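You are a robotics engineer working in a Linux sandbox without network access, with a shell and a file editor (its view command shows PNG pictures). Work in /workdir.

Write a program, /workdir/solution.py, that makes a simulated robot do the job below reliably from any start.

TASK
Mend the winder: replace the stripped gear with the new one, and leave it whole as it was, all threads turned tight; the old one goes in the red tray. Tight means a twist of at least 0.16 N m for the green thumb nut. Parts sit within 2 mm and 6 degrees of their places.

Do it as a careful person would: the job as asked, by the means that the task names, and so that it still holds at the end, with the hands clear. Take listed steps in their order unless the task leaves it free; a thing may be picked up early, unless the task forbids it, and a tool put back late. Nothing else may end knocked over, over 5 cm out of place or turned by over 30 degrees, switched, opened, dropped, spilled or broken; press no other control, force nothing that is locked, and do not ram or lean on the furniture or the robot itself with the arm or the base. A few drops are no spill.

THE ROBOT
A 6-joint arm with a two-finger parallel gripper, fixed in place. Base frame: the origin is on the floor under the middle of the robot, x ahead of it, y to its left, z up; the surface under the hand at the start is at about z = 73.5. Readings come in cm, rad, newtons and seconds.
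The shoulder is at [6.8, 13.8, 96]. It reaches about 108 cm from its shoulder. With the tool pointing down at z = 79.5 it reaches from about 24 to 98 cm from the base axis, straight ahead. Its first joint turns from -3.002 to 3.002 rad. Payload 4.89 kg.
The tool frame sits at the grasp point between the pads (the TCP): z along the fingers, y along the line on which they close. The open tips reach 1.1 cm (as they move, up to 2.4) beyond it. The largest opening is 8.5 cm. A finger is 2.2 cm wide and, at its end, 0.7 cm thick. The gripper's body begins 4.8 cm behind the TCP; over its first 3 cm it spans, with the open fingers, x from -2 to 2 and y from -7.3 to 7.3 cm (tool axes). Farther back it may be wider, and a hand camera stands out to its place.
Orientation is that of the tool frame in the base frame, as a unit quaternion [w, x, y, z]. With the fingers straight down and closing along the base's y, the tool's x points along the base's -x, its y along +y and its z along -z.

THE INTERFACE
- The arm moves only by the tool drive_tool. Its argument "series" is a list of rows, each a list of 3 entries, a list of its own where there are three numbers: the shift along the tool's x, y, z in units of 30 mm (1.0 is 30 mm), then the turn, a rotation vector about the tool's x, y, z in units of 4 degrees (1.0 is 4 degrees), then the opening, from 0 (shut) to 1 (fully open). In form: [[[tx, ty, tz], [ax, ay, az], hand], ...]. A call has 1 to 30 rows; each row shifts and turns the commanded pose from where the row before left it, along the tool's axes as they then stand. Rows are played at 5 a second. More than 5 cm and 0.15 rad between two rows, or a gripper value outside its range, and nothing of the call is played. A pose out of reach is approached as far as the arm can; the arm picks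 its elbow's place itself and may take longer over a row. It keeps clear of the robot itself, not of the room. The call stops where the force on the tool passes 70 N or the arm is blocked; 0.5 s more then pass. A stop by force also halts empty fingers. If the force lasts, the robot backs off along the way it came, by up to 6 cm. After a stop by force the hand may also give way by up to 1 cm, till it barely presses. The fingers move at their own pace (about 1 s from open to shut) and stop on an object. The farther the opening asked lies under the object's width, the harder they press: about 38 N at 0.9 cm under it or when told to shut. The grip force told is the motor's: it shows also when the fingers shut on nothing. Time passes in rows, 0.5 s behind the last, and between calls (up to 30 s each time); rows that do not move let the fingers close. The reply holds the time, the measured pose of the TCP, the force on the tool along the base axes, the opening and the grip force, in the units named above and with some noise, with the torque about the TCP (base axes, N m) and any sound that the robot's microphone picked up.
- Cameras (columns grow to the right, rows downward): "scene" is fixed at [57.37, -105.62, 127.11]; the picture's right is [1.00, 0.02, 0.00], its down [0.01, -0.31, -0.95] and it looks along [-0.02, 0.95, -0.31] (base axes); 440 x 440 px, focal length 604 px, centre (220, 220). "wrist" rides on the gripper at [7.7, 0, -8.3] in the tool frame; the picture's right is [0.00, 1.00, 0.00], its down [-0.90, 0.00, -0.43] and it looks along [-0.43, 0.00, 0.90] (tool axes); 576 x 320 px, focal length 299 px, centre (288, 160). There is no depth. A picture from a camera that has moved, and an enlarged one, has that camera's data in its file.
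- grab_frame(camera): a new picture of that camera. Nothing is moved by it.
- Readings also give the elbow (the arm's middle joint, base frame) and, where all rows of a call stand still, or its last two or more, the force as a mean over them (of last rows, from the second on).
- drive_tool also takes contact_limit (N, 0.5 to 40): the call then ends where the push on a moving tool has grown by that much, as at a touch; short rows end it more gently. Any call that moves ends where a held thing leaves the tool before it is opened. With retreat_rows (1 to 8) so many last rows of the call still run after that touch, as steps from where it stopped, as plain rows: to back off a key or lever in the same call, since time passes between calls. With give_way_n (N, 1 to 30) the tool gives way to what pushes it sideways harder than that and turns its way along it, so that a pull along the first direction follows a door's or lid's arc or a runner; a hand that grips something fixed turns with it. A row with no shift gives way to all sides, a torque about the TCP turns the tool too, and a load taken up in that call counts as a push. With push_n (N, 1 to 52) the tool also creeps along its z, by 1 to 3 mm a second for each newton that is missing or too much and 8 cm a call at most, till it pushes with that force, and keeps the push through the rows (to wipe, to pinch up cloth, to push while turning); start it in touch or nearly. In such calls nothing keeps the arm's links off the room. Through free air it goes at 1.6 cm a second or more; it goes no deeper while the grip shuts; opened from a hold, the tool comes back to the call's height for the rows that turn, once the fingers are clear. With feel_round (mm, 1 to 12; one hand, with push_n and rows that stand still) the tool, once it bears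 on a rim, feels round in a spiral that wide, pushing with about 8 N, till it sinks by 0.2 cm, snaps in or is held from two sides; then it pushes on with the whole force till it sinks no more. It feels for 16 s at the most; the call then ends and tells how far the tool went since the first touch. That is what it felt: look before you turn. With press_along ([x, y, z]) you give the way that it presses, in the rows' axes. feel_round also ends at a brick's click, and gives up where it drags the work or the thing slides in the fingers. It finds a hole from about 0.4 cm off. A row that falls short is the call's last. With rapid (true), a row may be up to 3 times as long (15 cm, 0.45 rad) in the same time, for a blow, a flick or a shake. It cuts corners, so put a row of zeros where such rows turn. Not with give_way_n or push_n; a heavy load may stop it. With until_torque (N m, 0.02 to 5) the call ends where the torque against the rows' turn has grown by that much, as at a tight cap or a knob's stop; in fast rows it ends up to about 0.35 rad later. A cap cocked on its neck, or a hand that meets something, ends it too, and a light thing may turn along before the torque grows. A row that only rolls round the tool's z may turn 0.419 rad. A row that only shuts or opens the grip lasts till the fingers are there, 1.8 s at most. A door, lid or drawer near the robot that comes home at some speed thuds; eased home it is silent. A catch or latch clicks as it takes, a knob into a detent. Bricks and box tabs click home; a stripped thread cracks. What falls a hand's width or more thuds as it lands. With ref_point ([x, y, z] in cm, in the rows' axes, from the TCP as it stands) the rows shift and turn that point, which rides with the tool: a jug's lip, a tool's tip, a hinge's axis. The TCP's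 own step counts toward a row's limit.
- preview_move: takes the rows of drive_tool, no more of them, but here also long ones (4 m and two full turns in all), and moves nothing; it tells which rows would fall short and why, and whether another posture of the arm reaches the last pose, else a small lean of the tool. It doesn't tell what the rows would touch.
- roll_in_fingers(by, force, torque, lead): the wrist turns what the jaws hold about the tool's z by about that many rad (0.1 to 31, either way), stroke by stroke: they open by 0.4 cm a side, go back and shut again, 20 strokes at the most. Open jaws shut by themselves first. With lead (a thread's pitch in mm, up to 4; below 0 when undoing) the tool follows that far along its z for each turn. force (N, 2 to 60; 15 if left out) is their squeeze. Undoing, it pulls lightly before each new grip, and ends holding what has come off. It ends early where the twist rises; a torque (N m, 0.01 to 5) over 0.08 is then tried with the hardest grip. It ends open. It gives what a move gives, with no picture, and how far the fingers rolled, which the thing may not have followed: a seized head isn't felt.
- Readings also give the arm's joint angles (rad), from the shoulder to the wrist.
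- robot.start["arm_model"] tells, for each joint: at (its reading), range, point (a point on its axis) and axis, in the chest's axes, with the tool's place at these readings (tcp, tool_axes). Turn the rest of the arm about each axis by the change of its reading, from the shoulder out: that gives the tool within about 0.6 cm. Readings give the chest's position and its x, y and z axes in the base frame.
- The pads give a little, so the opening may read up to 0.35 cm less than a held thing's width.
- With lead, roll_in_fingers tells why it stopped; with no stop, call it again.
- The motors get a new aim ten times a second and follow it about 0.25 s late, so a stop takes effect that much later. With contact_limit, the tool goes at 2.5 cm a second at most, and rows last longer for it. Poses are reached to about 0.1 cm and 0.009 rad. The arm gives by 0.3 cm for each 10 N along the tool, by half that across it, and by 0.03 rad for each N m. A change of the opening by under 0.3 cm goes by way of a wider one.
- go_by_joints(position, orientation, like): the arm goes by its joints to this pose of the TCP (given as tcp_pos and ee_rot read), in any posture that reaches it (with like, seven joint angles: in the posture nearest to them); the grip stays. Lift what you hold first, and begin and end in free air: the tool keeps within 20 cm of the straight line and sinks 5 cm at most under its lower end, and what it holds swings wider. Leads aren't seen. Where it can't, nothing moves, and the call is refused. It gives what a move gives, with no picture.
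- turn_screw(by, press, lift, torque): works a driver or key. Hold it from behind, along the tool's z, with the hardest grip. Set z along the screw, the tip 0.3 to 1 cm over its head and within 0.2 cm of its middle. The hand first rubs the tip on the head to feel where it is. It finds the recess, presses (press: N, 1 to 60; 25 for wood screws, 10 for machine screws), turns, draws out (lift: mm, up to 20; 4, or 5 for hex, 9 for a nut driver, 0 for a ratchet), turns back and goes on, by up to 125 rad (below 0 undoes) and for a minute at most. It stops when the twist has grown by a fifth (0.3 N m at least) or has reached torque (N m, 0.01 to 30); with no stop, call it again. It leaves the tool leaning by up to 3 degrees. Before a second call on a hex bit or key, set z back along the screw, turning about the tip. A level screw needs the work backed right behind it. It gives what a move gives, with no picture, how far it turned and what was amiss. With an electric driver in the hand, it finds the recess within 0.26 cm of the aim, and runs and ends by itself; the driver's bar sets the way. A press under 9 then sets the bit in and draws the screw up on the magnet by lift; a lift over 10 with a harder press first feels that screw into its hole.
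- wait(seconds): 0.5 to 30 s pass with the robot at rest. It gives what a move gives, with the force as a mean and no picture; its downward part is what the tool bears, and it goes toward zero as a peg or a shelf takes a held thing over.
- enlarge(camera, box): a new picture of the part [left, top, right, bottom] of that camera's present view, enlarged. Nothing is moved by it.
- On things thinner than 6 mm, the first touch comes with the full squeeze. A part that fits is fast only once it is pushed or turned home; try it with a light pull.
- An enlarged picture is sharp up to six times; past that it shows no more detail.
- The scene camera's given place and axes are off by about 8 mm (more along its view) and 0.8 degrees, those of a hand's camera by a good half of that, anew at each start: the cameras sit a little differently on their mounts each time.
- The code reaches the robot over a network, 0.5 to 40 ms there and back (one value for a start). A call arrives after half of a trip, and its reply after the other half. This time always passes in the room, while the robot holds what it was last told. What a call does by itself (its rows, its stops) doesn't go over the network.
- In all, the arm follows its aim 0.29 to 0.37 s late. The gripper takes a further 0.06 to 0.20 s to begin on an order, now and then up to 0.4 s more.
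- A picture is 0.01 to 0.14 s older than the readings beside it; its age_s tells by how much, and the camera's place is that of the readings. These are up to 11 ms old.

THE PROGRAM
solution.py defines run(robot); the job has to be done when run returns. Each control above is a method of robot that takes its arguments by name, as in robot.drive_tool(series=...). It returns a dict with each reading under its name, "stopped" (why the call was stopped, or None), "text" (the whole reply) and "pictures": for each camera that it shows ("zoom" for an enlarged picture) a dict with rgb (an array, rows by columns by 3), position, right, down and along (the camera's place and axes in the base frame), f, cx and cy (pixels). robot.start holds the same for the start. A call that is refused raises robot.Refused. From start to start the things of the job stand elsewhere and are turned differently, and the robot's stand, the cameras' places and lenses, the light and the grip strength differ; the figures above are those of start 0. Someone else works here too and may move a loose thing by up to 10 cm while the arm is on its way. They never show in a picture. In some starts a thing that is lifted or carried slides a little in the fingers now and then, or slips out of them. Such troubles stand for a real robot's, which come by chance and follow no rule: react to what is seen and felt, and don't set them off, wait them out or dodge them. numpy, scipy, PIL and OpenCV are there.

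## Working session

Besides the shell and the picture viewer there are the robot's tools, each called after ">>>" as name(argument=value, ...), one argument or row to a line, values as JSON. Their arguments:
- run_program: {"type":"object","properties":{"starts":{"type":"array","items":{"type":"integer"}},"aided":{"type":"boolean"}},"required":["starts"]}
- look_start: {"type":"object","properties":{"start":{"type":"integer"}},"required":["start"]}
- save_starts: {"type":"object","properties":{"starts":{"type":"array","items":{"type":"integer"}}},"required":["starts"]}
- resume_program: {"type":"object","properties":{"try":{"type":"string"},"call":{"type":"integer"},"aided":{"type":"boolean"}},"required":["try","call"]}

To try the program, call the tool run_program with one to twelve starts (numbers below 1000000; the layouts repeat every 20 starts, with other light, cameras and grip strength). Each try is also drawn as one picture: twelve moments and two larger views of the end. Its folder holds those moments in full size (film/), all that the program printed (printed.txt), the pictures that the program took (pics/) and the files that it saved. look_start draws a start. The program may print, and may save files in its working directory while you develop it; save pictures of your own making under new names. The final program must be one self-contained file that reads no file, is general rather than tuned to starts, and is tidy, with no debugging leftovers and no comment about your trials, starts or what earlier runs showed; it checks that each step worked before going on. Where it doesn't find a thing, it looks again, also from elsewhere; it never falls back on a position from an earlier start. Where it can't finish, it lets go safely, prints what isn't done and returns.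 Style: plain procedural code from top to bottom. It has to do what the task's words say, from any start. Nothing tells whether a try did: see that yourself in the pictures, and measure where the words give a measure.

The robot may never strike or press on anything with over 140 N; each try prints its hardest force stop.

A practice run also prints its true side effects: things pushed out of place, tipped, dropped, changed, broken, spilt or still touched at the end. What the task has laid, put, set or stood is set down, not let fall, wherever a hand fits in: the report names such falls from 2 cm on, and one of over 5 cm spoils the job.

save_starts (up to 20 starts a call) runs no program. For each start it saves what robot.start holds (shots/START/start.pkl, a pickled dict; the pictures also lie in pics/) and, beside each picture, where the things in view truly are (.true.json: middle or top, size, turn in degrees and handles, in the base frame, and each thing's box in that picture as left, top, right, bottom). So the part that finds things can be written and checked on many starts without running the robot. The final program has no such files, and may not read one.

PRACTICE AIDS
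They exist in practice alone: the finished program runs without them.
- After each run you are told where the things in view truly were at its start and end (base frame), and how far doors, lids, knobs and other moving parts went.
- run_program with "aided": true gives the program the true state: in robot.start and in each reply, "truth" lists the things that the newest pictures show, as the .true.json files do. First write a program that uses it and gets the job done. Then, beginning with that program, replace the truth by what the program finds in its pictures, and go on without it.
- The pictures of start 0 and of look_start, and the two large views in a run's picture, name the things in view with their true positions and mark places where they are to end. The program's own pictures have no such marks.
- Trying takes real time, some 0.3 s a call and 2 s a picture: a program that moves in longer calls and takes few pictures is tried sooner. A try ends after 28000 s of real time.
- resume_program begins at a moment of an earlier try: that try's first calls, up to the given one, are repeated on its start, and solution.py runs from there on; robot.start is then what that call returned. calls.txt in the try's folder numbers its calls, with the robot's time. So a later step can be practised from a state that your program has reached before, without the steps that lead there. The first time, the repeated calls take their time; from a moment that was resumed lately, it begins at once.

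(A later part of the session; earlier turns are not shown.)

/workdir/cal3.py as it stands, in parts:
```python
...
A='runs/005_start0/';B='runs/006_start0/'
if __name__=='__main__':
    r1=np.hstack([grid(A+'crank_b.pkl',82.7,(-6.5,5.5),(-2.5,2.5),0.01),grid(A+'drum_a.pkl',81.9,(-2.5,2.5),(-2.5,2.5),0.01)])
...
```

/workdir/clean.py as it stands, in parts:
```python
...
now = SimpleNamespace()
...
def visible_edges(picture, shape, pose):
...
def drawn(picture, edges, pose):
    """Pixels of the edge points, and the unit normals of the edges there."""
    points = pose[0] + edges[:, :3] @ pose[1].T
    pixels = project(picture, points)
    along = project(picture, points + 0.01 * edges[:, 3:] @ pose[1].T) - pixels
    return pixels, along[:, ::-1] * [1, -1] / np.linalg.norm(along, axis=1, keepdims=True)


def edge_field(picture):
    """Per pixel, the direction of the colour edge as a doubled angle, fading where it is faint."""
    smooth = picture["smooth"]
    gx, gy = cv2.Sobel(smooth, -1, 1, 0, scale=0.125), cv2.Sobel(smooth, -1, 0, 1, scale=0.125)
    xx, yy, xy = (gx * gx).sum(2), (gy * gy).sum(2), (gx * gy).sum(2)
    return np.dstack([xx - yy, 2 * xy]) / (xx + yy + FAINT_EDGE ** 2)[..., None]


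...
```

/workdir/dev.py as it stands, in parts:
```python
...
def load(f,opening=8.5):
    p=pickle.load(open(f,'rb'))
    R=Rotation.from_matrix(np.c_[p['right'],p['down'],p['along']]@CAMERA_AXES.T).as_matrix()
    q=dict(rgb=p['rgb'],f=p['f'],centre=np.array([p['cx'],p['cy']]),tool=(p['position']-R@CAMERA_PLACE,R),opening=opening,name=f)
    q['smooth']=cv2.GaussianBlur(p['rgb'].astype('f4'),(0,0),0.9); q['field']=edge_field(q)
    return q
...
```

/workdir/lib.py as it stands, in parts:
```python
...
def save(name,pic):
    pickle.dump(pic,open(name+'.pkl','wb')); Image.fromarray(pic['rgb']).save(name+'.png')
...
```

```bash
cd /workdir; cut -c1-210 runs/008_start0/printed.txt | head -120 | grep -v "contact_limit': 12"; cat > ov.py <<'EOF'
import sys,runpy,pickle,numpy as np,cv2
from PIL import Image
np.set_printoptions(precision=3,suppress=True,linewidth=170)
exec(open('/workdir/clean.py').read())
SH={s['name']:s for s in list(globals().values()) if isinstance(s,dict) and 'edges' in s}
def loadfit(f):
    d=pickle.load(open(f,'rb'));p=d['picture'];now.mount=d['mount'];now.balance=d['balance']
    p['smooth']=cv2.GaussianBlur(p['rgb'].astype('f4'),(0,0),0.9);p['field']=edge_field(p);return d
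def overlay(p,items,k=1.0,text=''):
    im=cv2.resize(p['rgb'],None,fx=k,fy=k,interpolation=cv2.INTER_CUBIC)
    for sh,pose in items:
        e=visible_edges(p,sh,pose)
        if len(e):
            for u,v in drawn(p,e,pose)[0]: cv2.circle(im,(int((u*k-.5)*16),int((v*k-.5)*16)),10,(255,255,0),-1,cv2.LINE_AA,4)
    cv2.putText(im,text,(3,12),0,0.45,(255,60,60),1); return im
def sheet(ims,cols,out='/workdir/v/a.png'):
    ims=list(ims)+[ims[0]*0]*(-len(ims)%cols)
    Image.fromarray(np.vstack([np.hstack(ims[i:i+cols]) for i in range(0,len(ims),cols)])).save(out)
if __name__=='__main__':
    ims=[]
    for f in sys.argv[3:]:
        d=loadfit(f);ims.append(overlay(d['picture'],[(SH[d['name']],d['result'][0])],float(sys.argv[2]),f.replace('runs/','')+' %.2f'%d['result'][1]))
    sheet(ims,int(sys.argv[1]))
EOF
python3 ov.py 4 0.8 runs/008_start0/fit*.pkl
```

```text
> find_winder () t=0.0 call=0
  fit001 winder <[56.98  2.91 73.09] y-45.0 t0.1> score 0.82 2.2s 
< find_winder <[56.98  2.91 73.09] y-45.0 t0.0>
> calibrate (<[56.98  2.91 73.09] y-45.0 t0.0>) t=3.3 call=4
  fit002 winder <[56.53  3.07 73.02] y-45.0 t0.2> score 0.78 0.4s 
  fit003 winder <[56.88  2.68 72.97] y-45.0 t0.5> score 0.84 0.3s 
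  fit004 winder <[56.61  2.27 73.1 ] y-45.1 t1.2> score 0.71 0.4s 
  fit005 winder <[56.7   2.82 72.9 ] y-45.0 t0.3> score 0.86 0.4s 
  fit006 winder <[56.62  3.2  73.15] y-45.0 t0.6> score 0.88 0.3s 
  fit007 winder <[56.2   3.05 73.06] y-45.0 t1.6> score 0.75 0.3s 
< calibrate <[56.45  2.68 73.57] y-45.3 t0.0>
> fit_on_post (crank) t=33.5 call=28
  fit008 crank <[56.43  2.65 81.89] y-45.3 t0.5> score 0.56 5.7s TRUE [56.1, 3.0] foot 81.9 y-45.0 t0
< fit_on_post (<[56.43  2.65 81.89] y-45.3 t0.5> 0.56)
> free_spots (thumb nut -0.79) t=36.2 call=31
< free_spots ([48.31 -5.45 73.57] [43.72 -0.14 73.57] [ 53.61 -10.75  73.57])
> unscrew_nut () t=45.8 call=35
  > close_on (thumb nut <[56.45  2.68 82.87] y-45.3 t0.0> <[56.45  2.68 85.57] y-135.0 t0.0>) t=55.3 call=41
    #42 drive_tool {'contact_limit': 6} [56.42, 2.67, 85.57] F [0.2, 0.0, 0.15] T [-0.04, 0.04, 0.04] open 4.23 0.0 []
  < close_on True
  #45 roll_in_fingers {'by': -31, 'force': 30, 'lead': -1.25} [56.42, 2.66, 85.87] F [-0.15, -0.19, 0.21] T [-0.01, -0.01, 0.0] open 3.87 0.1 ['fingers rolled: -14.137', 'strokes: 6']
  #46 roll_in_fingers {'by': -31, 'force': 30, 'lead': -1.25} [56.47, 2.68, 86.22] F [-0.13, 0.0, 0.08] T [0.0, 0.02, 0.0] open 3.87 0.1 ['fingers rolled: -12.566', 'strokes: 5']
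  #47 roll_in_fingers {'by': -31, 'force': 30, 'lead': -1.25} [56.53, 2.8, 87.01] F [0.4, 0.1, 0.6] T [0.01, 0.01, -0.01] open 2.61 37.5 ['fingers rolled: -12.566', 'strokes: 5', 'stopped: it has come off its t
< unscrew_nut None
> set_down (thumb nut <[48.31 -5.45 73.57] y-45.1 t0.0>) t=264.8 call=49
  #52 drive_tool {'contact_limit': 4} [48.34, -5.29, 76.5] F [-0.6, -0.1, -0.6] T [0.0, -0.01, -0.02] open 2.61 38.1 ['stopped in row 13: the force on the tool changed by as much as was asked; the commanded pos
< set_down True
> free_spots (crank -0.79) t=281.2 call=55
< free_spots ([ 57.15 -14.29  73.57] [39.48  4.81 73.57] [41.61 13.3  73.57])
> pick_from_post (crank) t=285.1 call=59
  > close_on (crank <[56.45  2.68 81.97] y-45.3 t0.0> <[56.45  2.68 84.51] y134.7 t0.0>) t=293.5 call=64
    #65 drive_tool {'contact_limit': 6} [56.42, 2.54, 84.88] F [-0.07, -0.12, 0.09] T [0.0, -0.01, -0.02] open 4.99 0.1 []
  < close_on True
  > lift (crank) t=307.5 call=74
    #75 drive_tool {'contact_limit': 20} [56.41, 2.73, 88.24] F [-0.16, -0.05, -0.09] T [0.02, 0.0, -0.03] open 3.0 37.6 []
  < lift True
< pick_from_post True
> look_at_held (crank) t=310.1 call=75
  fit009 crank <[56.38  2.76 85.5 ] y-45.1 t0.7> score 0.82 0.1s TRUE [56.1, 3.1] foot 85.5 y-45.0 t0
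< look_at_held True
> set_down (crank <[ 57.15 -14.29  73.57] y-45.1 t0.0>) t=310.1 call=76
  #80 drive_tool {'contact_limit': 4} [57.29, -14.36, 76.23] F [0.7, -0.3, 0.5] T [0.05, -0.01, 0.0] open 3.0 37.9 ['stopped in row 20: the force on the tool changed by as much as was asked; the commanded pose 
< set_down True
> free_spots (drum -0.79) t=329.9 call=83
< free_spots ([45.14 10.47 73.57] [42.31  1.98 73.57] [38.42  8.   73.57])
> pick_from_post (drum) t=334.6 call=87
  > close_on (drum <[56.45  2.68 78.57] y-45.3 t0.0> <[56.45  2.68 81.05] y-135.0 t0.0>) t=342.6 call=92
    #93 drive_tool {'contact_limit': 6} [56.44, 2.45, 81.26] F [0.06, 0.09, -0.16] T [0.03, 0.03, 0.05] open 6.23 0.2 []
  < close_on True
  > lift (drum) t=357.1 call=101
    #102 drive_tool {'contact_limit': 20} [56.36, 2.8, 88.15] F [0.05, 0.16, -0.26] T [0.0, -0.02, -0.03] open 4.19 38.2 []
  < lift True
< pick_from_post True
> look_at_held (drum) t=361.1 call=102
  fit010 drum <[56.36  2.78 85.58] y-45.0 t0.2> score 0.67 0.1s TRUE [56.4, 2.8] foot 85.5 y-45.0 t0
< look_at_held True
> set_down (drum <[45.14 10.47 73.57] y-44.9 t0.0>) t=361.1 call=103
  #107 drive_tool {'contact_limit': 4} [45.2, 10.66, 76.08] F [-0.4, -0.1, -0.3] T [-0.04, 0.01, -0.03] open 4.19 38.0 ['stopped in row 17: the force on the tool changed by as much as was asked; the commanded p
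< set_down True
> find_on_table (red tray) t=382.3 call=112
  fit011 red tray <[48.13 25.18 73.57] y134.6 t0.0> score 0.79 1.4s 
< find_on_table <[48.13 25.18 73.57] y134.6 t0.0>
> pick_from_post (stripped gear) t=386.6 call=117
  > close_on (stripped gear <[56.45  2.68 76.57] y-45.3 t0.0> <[56.45  2.68 79.98] y-135.0 t0.0>) t=400.0 call=125
    #126 drive_tool {'contact_limit': 6} [56.41, 2.73, 80.01] F [-0.13, 0.29, -0.06] T [-0.04, 0.02, 0.0] open 4.53 0.0 []
  < close_on True
  > lift (stripped gear) t=416.1 call=135
    #136 drive_tool {'contact_limit': 20} [56.41, 2.61, 88.88] F [-0.07, -0.08, -0.31] T [0.02, 0.0, 0.02] open 2.46 38.2 []
  < lift True
< pick_from_post True
> look_at_held (stripped gear) t=421.0 call=136
  fit012 stripped gear <[56.33  2.5  85.6 ] y-45.3 t0.1> score 0.58 0.1s TRUE [56.4, 2.6] foot 85.5 y-45.0 t0
< look_at_held True
> set_down (stripped gear <[48.13 25.18 73.97] y-45.3 t0.0>) t=421.0 call=137
  #140 drive_tool {'contact_limit': 4} [48.1, 25.25, 77.33] F [-0.8, 0.2, 0.8] T [-0.02, -0.02, 0.03] open 2.46 37.7 ['stopped in row 16: the force on the tool changed by as much as was asked; the commanded pos
< set_down True
> pick_from_table (new gear) t=438.9 call=143
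  > find_on_table (new gear) t=441.3 call=145
    fit013 new gear <[73.36 -8.89 73.57] y78.6 t0.0> score 0.81 1.1s TRUE [73.4, -8.7] foot 73.5 y-101.0 t0
  < find_on_table <[73.36 -8.89 73.57] y78.6 t0.0>
  fit014 new gear <[73.42 -8.78 73.57] y78.6 t0.0> score 0.77 0.4s TRUE [73.4, -8.7] foot 73.5 y-101.0 t0
  > close_on (new gear <[73.42 -8.78 73.57] y78.6 t0.0> <[73.42 -8.78 76.98] y-135.0 t0.0>) t=459.9 call=157
    #158 drive_tool {'contact_limit': 6} [73.38, -8.78, 77.0] F [-0.02, -0.11, -0.16] T [-0.02, 0.0, -0.01] open 4.53 0.1 []
  < close_on True
  > lift (new gear) t=464.8 call=160
    #161 drive_tool {'contact_limit': 20} [73.55, -8.78, 89.05] F [-0.08, 0.01, -0.18] T [-0.03, -0.02, 0.0] open 2.48 38.1 []
  < lift True
< pick_from_table True
> slide_onto_post (new gear) t=470.6 call=161
  > bring_over_post (new gear 0.78) t=470.6 call=161
    > look_at_held (new gear) t=473.9 call=162
      fit015 new gear <[56.21  2.68 85.64] y45.1 t1.1> score 0.59 0.1s TRUE [56.3, 2.7] foot 85.5 y-135.0 t0
    < look_at_held True
  < bring_over_post True
  #171 drive_tool {'contact_limit': 8} [56.27, 2.57, 86.57] F [0.52, 0.35, -0.02] T [0.03, -0.04, 0.0] open 2.48 38.1 []
  #172 drive_tool {'contact_limit': 8} [56.33, 2.57, 86.1] F [-0.1, 0.4, 0.6] T [0.01, 0.01, 0.0] open 2.48 37.7 ['stopped in row 4: the force on the tool changed by as much as was asked; the commanded pose now
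< slide_onto_post False
mount [ 0.15 -0.18 -0.62] [0.03 0.49 0.3 ] post [56.45  2.68 73.57] real s 500
Traceback (most recent call last):
  File "solution.py", line 937, in run
    try: _run(_Spy(robot))
         ~~~~^^^^^^^^^^^^^
  File "solution.py", line 876, in run
    assert slide_onto_post(part)
           ~~~~~~~~~~~~~~~^^^^^^
AssertionError
```

View /workdir/v/a.png

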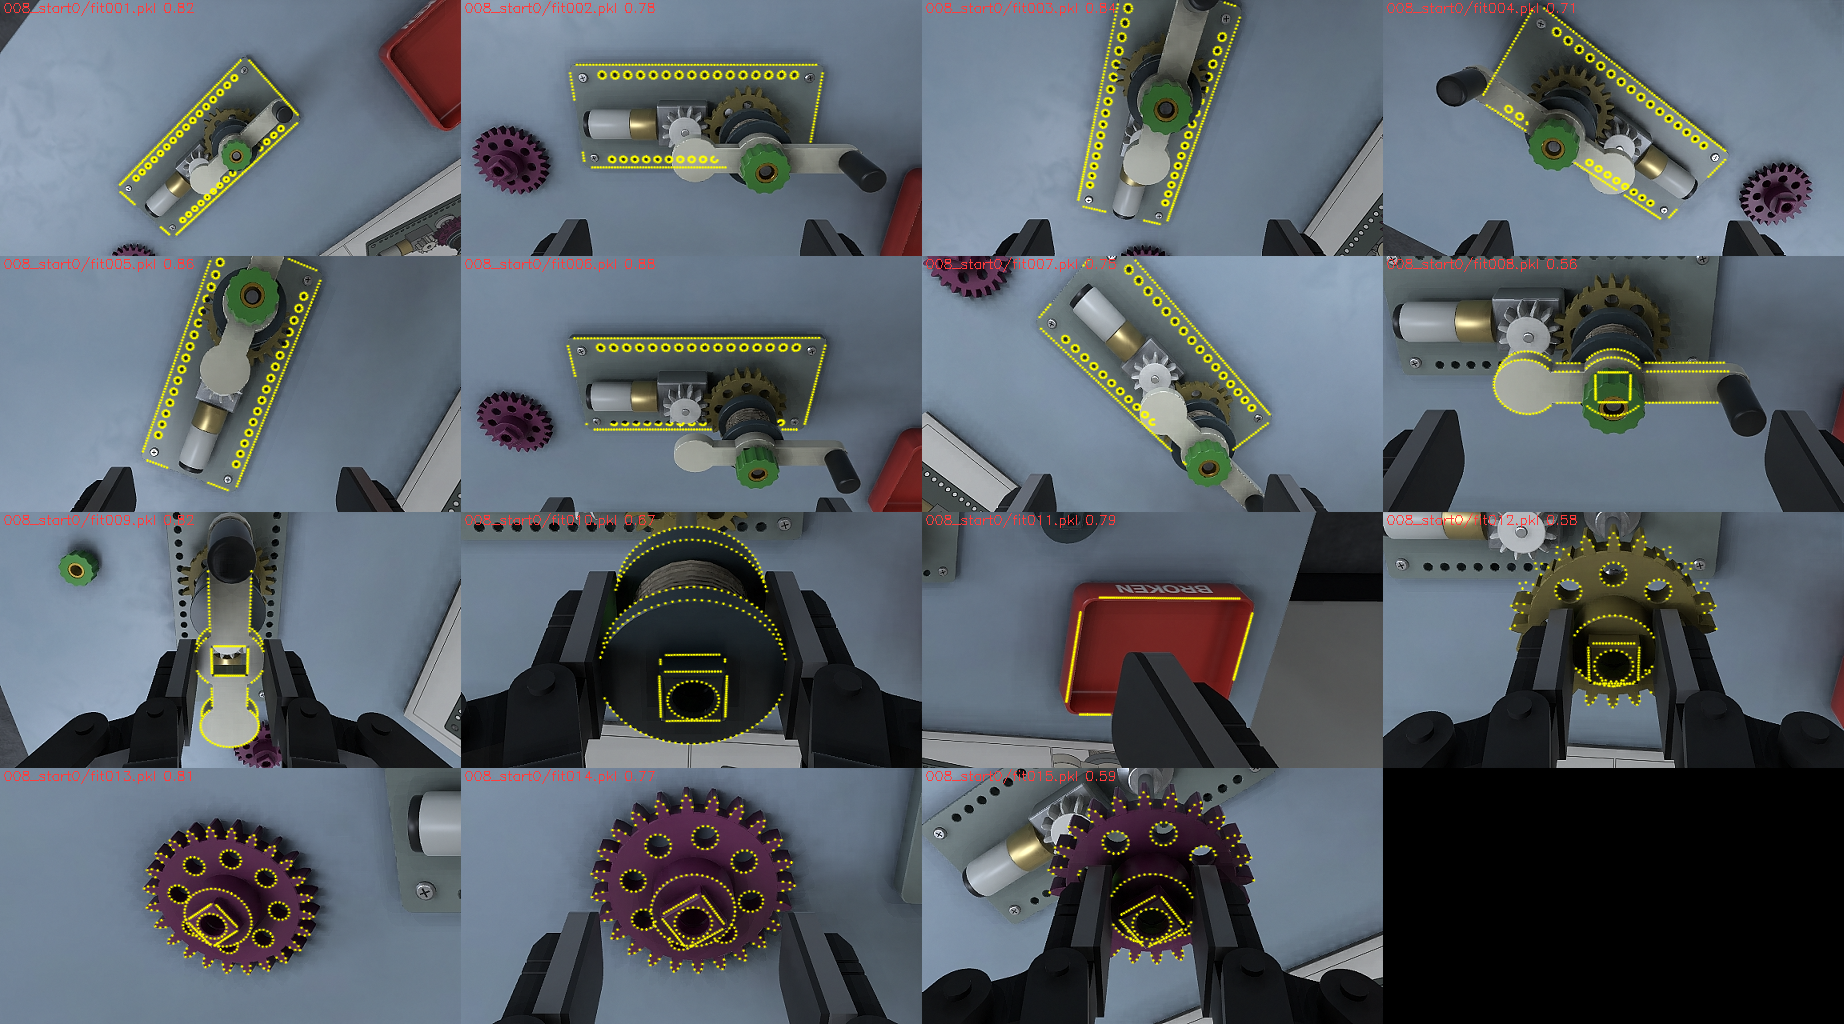

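```bash
cd /workdir && ls && cat build.sh && wc -l src/* && cat src/00_head.py src/10_geom.py src/20_shapes.py src/30_match.py
```

```text
build.sh
cal0.py
cal1.py
cal2.py
cal3.py
clean.py
debug.py
dev.py
dims.py
g1.npy
lib.py
m0.npy
m1.npy
mos.py
nutfit.py
old_shapes.py
ov.py
pics
runs
shots
solution.py
src
start0
v
#!/bin/bash
cd /workdir; cat src/*.py > clean.py
if [ "$1" = clean ]; then cp clean.py solution.py; else
( cat clean.py; echo; echo "TRACE='find_winder calibrate free_spots find_on_table pick_from_table pick_from_post set_down close_on look_at_held slide_onto_post unscrew_nut screw_on_nut fit_on_post bring_over_post lift take_off put_on recover tighten_nut work_home put_in_tray stand_up'.split()"; cat debug.py; [ -n "$1" ] && cat "$1" ) > solution.py; fi
python3 -c "import runpy; runpy.run_path('solution.py')"
   37 src/00_head.py
   57 src/10_geom.py
   91 src/20_shapes.py
  155 src/30_match.py
   80 src/40_arm.py
   82 src/50_look.py
  130 src/60_winder.py
  213 src/70_parts.py
   38 src/90_run.py
  883 total
"""Mends the string winder.

The hand camera finds the winder and is calibrated on the holes in its base plate. The thumb nut,
the crank and the drum are taken off the post and set on the table, and the stripped gear goes in
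the red tray. Then the new gear, the drum, the crank and the nut go on, and the nut is tightened.
Each part is looked at just before it is gripped, in the fingers, and again where it was put.

Lengths are in cm and angles in rad. A pose is a pair of a place and a matrix of axes.
"""
from types import SimpleNamespace

import cv2
import numpy as np
from scipy.optimize import least_squares
from scipy.spatial.transform import Rotation

UP = np.array([0.0, 0.0, 1.0])
FULL_OPENING = 8.5
CAMERA_PLACE = np.array([7.7, 0.0, -8.24])
CAMERA_AXES = np.array([[0.0, -0.90283, -0.43], [1.0, 0.0, 0.0], [0.0, -0.43, 0.90283]])
CAMERA_FOCUS, CAMERA_CENTRE = 299.0, np.array([288.0, 160.0])
FAINT_EDGE = 3.0

TABLE_ABOUT = 73.5
POST_TIP = 10.5
CLEAR_HEIGHT = 16.0
SURVEY_HEIGHT = 39.0
PITCH_MM = 1.25
NUT_TORQUE = 0.25

now = SimpleNamespace()


class Trouble(Exception):
    """The job cannot go on."""


# ---------------------------------------------------------------- geometry (cm, rad)

def turn_z(angle):
    return Rotation.from_euler("z", angle).as_matrix()


def turn(vector):
    return Rotation.from_rotvec(vector).as_matrix()


def turn_between(R0, R1):
    """The rotation vector, in R0's own axes, that leads from R0 to R1."""
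    return Rotation.from_matrix(R0.T @ R1).as_rotvec()


def wrap(angle, period=2 * np.pi):
    return (angle + period / 2) % period - period / 2


def heading(angle):
    return np.array([np.cos(angle), np.sin(angle), 0.0])


def yaw_of(R):
    return np.arctan2(R[1, 0], R[0, 0])


def tilt_of(R):
    return np.arccos(np.clip(R[2, 2], -1, 1))


def at_height(point, z):
    return np.array([point[0], point[1], z])


def tool_down(yaw):
    """Fingers down, with the hand camera looking along the heading yaw."""
    return turn_z(yaw) @ np.diag([-1.0, 1.0, -1.0])


def tool_yaw(R):
    return np.arctan2(-R[0, 1], R[1, 1])


def compose(a, b):
    return a[0] + a[1] @ b[0], a[1] @ b[1]


def inverse(a):
    return -a[1].T @ a[0], a[1].T


def tip_reach(opening):
    """How far the fingertips stand beyond the TCP; they swing on 5.75 cm links."""
    return np.sqrt(5.75 ** 2 - (opening / 2 - 0.55) ** 2) - 3.3


# ---------------------------------------------------------------- shapes of the things
# A shape has its origin in the middle of its foot. Its edges are rows of point and direction;
# its solids, rows of x, y, half length, half width (0: round), bottom and top, hide edges.

def ring(radius, z, x=0.0, y=0.0, step=0.15):
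    a = np.linspace(0, 2 * np.pi, max(10, int(2 * np.pi * radius / step)), endpoint=False)
    return np.c_[x + radius * np.cos(a), y + radius * np.sin(a), z + 0 * a, -np.sin(a), np.cos(a), 0 * a]


def line(a, b, step=0.15):
    a, b = np.array(a, float), np.array(b, float)
    n = max(1, int(np.linalg.norm(b - a) / step))
    points = a + np.outer((np.arange(n) + 0.5) / n, b - a)
    return np.c_[points, np.tile((b - a) / np.linalg.norm(b - a), (n, 1))]


def frame(half_x, half_y, z, x=0.0, corner=0.1, step=0.15):
    sides = []
    for s in (-1, 1):
        sides.append(line((x - half_x + corner, s * half_y, z), (x + half_x - corner, s * half_y, z), step))
        sides.append(line((x + s * half_x, corner - half_y, z), (x + s * half_x, half_y - corner, z), step))
    return np.vstack(sides)


def repeated(edges, count):
    turns = [turn_z(2 * np.pi * k / count) for k in range(count)]
    return np.vstack([np.c_[edges[:, :3] @ R.T, edges[:, 3:] @ R.T] for R in turns])


def gear_edges():
    tooth = np.vstack([line((2.72, -0.184, 0.8), (3.15, -0.094, 0.8), 0.2),
                       line((2.72, 0.184, 0.8), (3.15, 0.094, 0.8), 0.2),
                       line((3.187, -0.05, 0.8), (3.187, 0.05, 0.8))])
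    return np.vstack([repeated(tooth, 24), repeated(ring(0.382, 0.8, 1.889), 8), ring(1.234, 1.98),
                      frame(0.685, 0.685, 2.5, step=0.08), ring(0.53, 2.6)])


def drum_edges():
    return np.vstack([ring(2.09, z) for z in (0.03, 0.76, 2.88, 3.35)]
                     + [frame(0.7, 0.7, z, step=0.06) for z in (3.4, 3.9)] + [ring(0.54, 4.0, step=0.1)])


def crank_edges():
    edges = [frame(0.76, 0.76, 0.79, step=0.08)]
    for z in (0.03, 0.79):
        boss, weight = ring(1.487, z), ring(1.385, z, 3.79)
        edges += [boss[abs(boss[:, 1]) > 0.9], weight[(abs(weight[:, 1]) > 0.9) | (weight[:, 0] > 4)]]
        for y in (-0.797, 0.797):
            edges += [line((-5.0, y, z), (-1.4, y, z)), line((1.4, y, z), (2.55, y, z))]
    return np.vstack(edges)


def nut_edges():
    a = np.radians([-28, 0, 28])
    edges = [ring(0.57, 1.5, step=0.08), ring(0.425, 1.5, step=0.08)]
    for z in (0.36, 1.5):
        flute = np.c_[1.6 - 0.42 * np.cos(a), 0.42 * np.sin(a), z + 0 * a, np.sin(a), np.cos(a), 0 * a]
        rib = np.r_[1.285 * heading(np.pi / 12) + z * UP, heading(7 * np.pi / 12)]
        edges.append(repeated(np.vstack([flute, rib]), 12))
    return np.vstack(edges)


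def plate_edges():
    holes = [ring(0.272, 0.7, x, y) for x in range(-4, 12) for y in (-3.6, 3.6)]
    return np.vstack(holes + [frame(9.83, 4.37, 0.7, 3.645, 0.5, 0.25)])


# For a part: width is where the fingers hold it, tips how high over its foot they end, seat how
# high over the table its foot sits on the winder, and period the turn after which it looks the same.
NUT = dict(name="thumb nut", colour="green", edges=nut_edges(), height=1.5, radius=1.3,
           solids=[(0, 0, 1.17, 0, 0.3, 1.44)],
           width=2.6, tips=0.3, seat=9.3, period=np.pi / 6)
CRANK = dict(name="crank", colour="cream", edges=crank_edges(), height=0.8, radius=6.0,
             solids=[(0, 0, 1.46, 0, 0, 0.74), (3.79, 0, 1.36, 0, 0, 0.74), (-1, 0, 4.5, 0.77, 0, 0.74),
                     (-5.2, 0, 0.75, 0, 0, 3.4)],
             width=3.0, tips=0.17, seat=8.4, period=2 * np.pi)
DRUM = dict(name="drum", colour="slate", edges=drum_edges(), height=4.0, radius=2.1,
            solids=[(0, 0, 2.06, 0, 0, 0.72), (0, 0, 1.55, 0, 0, 3), (0, 0, 2.06, 0, 2.7, 3.31),
                    (0, 0, 0.68, 0.68, 0, 3.86)],
            width=4.2, tips=0.25, seat=5.0, period=np.pi / 2)
NEW_GEAR = dict(name="new gear", colour="purple", edges=gear_edges(), height=2.6, radius=3.2,
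                solids=[(0, 0, 1.2, 0, 0, 1.93), (0, 0, 0.66, 0.66, 0, 2.45)],
                width=2.46, tips=1.0, seat=3.0, period=np.pi / 2)
OLD_GEAR = dict(NEW_GEAR, name="stripped gear", colour="olive")
PLATE = dict(name="winder", edges=plate_edges(), height=1.4,
             solids=[(0, 0, 3.2, 0, 3, 3.8), (0, 0, 2.1, 0, 3, 8.4), (0, 0, 1.4, 0, 8, 10.8),
                     (-0.4, 0, 5.6, 1.2, 8.4, 9.2), (8, 0, 5.2, 1.6, 0.7, 3.8)])
TRAY = dict(name="red tray", colour="red", edges=frame(6.45, 5.45, 2.8, corner=1.2), height=5.6, radius=8.5,
            solids=[], period=np.pi)


# ---------------------------------------------------------------- matching shapes to pictures

def camera_of(picture, mount=None):
    """Place and axes (right, down, along) of the hand camera when it took the picture."""
    mount = now.mount if mount is None else mount
    return compose(picture["tool"], (CAMERA_PLACE + mount[:3], turn(mount[3:]) @ CAMERA_AXES))


def project(picture, points, mount=None):
    place, axes = camera_of(picture, mount)
    seen = (points - place) @ axes
    return picture["centre"] + picture["f"] * seen[..., :2] / np.maximum(seen[..., 2:], 0.1)


def point_at(picture, pixel, z):
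    """The point at height z that this pixel shows."""
    place, axes = camera_of(picture)
    ray = axes @ np.append((np.asarray(pixel) - picture["centre"]) / picture["f"], 1.0)
    return place + ray * (z - place[2]) / min(ray[2], -1e-3)


def pixels_per_cm(picture, point):
    return picture["f"] / np.linalg.norm(camera_of(picture)[0] - point)


def sample(image, pixels):
    grid = (pixels - 0.5).astype(np.float32)
    return cv2.remap(image, grid[..., 0], grid[..., 1], cv2.INTER_LINEAR)


def inside(points, solids):
    hit = np.zeros(points.shape[:-1], bool)
    for x, y, half_x, half_y, bottom, top in solids:
        dx, dy, z = points[..., 0] - x, points[..., 1] - y, points[..., 2]
        within = (abs(dx) < half_x) & (abs(dy) < half_y) if half_y else dx * dx + dy * dy < half_x ** 2
        hit |= within & (z > bottom) & (z < top)
    return hit


def finger_solids(opening):
    tip, half = tip_reach(opening), opening / 2
    return [row for s in (-1, 1) for row in (
        (0, s * (half + 0.33), 1.2, 0.42, tip - 4.0, tip + 0.05),
        (0, s * (half + 1.0), 0.9, 0.55, tip - 4.0, tip - 0.4),
        (0, s * (half + 3.0), 1.9, 2.9, -6.0, tip - 2.9))]


def in_sight(picture, points):
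    """Which points lie in the picture and not behind the fingers."""
    pixels = project(picture, points)
    seen = ((pixels > 3) & (pixels < np.array(picture["rgb"].shape[1::-1]) - 3)).all(-1)
    place, axes = inverse(picture["tool"])
    eye = CAMERA_PLACE + now.mount[:3]
    rays = place + points @ axes.T - eye
    length = np.linalg.norm(rays, axis=-1, keepdims=True)
    steps = np.minimum(np.arange(6.5, 14.5, 0.2), length - 0.1) / length
    return seen & ~inside(eye + steps[..., None] * rays[..., None, :], finger_solids(picture["opening"])).any(-1)


def visible_edges(picture, shape, pose):
    edges = shape["edges"]
    rays = pose[1].T @ (camera_of(picture)[0] - pose[0]) - edges[:, :3]
    rays /= np.linalg.norm(rays, axis=1, keepdims=True)
    steps = np.geomspace(0.15, 12, 22)[:, None]
    edges = edges[~inside(edges[:, None, :3] + steps * rays[:, None], shape["solids"]).any(1)]
    return edges[in_sight(picture, pose[0] + edges[:, :3] @ pose[1].T)]


def drawn(picture, edges, pose):
    """Pixels of the edge points, and the unit normals of the edges there."""
    points = pose[0] + edges[:, :3] @ pose[1].T
    pixels = project(picture, points)
    along = project(picture, points + 0.01 * edges[:, 3:] @ pose[1].T) - pixels
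    return pixels, along[:, ::-1] * [1, -1] / np.linalg.norm(along, axis=1, keepdims=True)


def edge_field(picture):
    """Per pixel, the direction of the colour edge as a doubled angle, fading where it is faint."""
    smooth = picture["smooth"]
    gx, gy = cv2.Sobel(smooth, -1, 1, 0, scale=0.125), cv2.Sobel(smooth, -1, 0, 1, scale=0.125)
    xx, yy, xy = (gx * gx).sum(2), (gy * gy).sum(2), (gx * gy).sum(2)
    return np.dstack([xx - yy, 2 * xy]) / (xx + yy + FAINT_EDGE ** 2)[..., None]


def doubled(normals):
    return np.c_[normals[:, 0] ** 2 - normals[:, 1] ** 2, 2 * normals[:, 0] * normals[:, 1]]


def agreement(picture, shape, pose):
    """From 0 to 1: how well the picture shows the shape's edges at this pose."""
    edges = visible_edges(picture, shape, pose)
    if len(edges) < 25:
        return 0.0
    pixels, normals = drawn(picture, edges, pose)
    return float((sample(picture["field"], pixels[None])[0] * doubled(normals)).sum(1).mean())


def search(picture, shape, poses, reach, grain, keep=4):
    """Slides the shape over the picture, up to reach cm from each pose; gives the best poses."""
    middle = poses[0][0] + poses[0][1][:, 2] * shape["height"] / 2
    scale = pixels_per_cm(picture, middle)
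    field = cv2.GaussianBlur(picture["field"], (0, 0), max(0.6 * grain * scale, 0.5))
    span = np.arange(-round(reach / grain), round(reach / grain) + 1) * grain * scale
    shifts = np.stack(np.meshgrid(span, span), -1).reshape(-1, 2)
    found = []
    for pose in poses:
        edges = visible_edges(picture, shape, pose)
        if len(edges) < 25:
            continue
        pixels, normals = drawn(picture, edges, pose)
        scores = sample(field, shifts[:, None] + pixels).reshape(len(shifts), -1) @ doubled(normals).ravel()
        moved = point_at(picture, project(picture, middle) + shifts[scores.argmax()], middle[2]) - middle
        found.append((scores.max() / (len(edges) + 25), (pose[0] + moved, pose[1])))
    found.sort(key=lambda entry: -entry[0])
    return [pose for _, pose in found[:keep]]


def edge_pairs(picture, shape, pose, reach):
    """For the shape's visible edge points, the picture's edges within reach cm across them."""
    edges = visible_edges(picture, shape, pose)
    if not len(edges):
        return np.zeros((0, 3)), np.zeros((0, 2)), np.zeros((0, 2))
    pixels, normals = drawn(picture, edges, pose)
    limit = max(reach * pixels_per_cm(picture, pose[0]), 1.6)
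    across = np.arange(-limit - 0.5, limit + 0.51, 0.5)
    colours = sample(picture["smooth"], pixels[:, None] + across[:, None] * normals[:, None])
    slope = np.linalg.norm(colours[:, 2:] - colours[:, :-2], axis=2)
    peak = (slope[:, 1:-1] >= slope[:, 2:]) & (slope[:, 1:-1] > slope[:, :-2]) & (slope[:, 1:-1] > FAINT_EDGE / 2)
    merit = peak * np.sqrt(slope[:, 1:-1]) * np.exp(-(across[2:-2] / limit) ** 2)
    rows = np.flatnonzero(peak.any(1))
    k = merit[rows].argmax(1)
    before, top, after = slope[rows, k], slope[rows, k + 1], slope[rows, k + 2]
    offset = across[k + 2] + 0.25 * (before - after) / (before - 2 * top + after)
    return edges[rows, :3], pixels[rows] + offset[:, None] * normals[rows], normals[rows]


def misfit(picture, pairs, pose, mount=None):
    points, pixels, normals = pairs
    return ((project(picture, pose[0] + points @ pose[1].T, mount) - pixels) * normals).sum(1)


def nudged(pose, change):
    return pose[0] + change[:3], turn(change[3:6]) @ pose[1]


def refine(picture, shape, pose, freedom, reaches=(0.16, 0.1, 0.06, 0.05)):
    """Draws the pose onto the picture's edges; freedom says how far it may shift and turn."""
    freedom, change = np.asarray(freedom), np.zeros(6)
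    for reach in reaches:
        pairs = edge_pairs(picture, shape, nudged(pose, change * freedom), reach)
        change = least_squares(lambda x: np.r_[misfit(picture, pairs, nudged(pose, x * freedom)), x],
                               change, loss="soft_l1", f_scale=0.7, max_nfev=15).x
    return nudged(pose, change * freedom)
```

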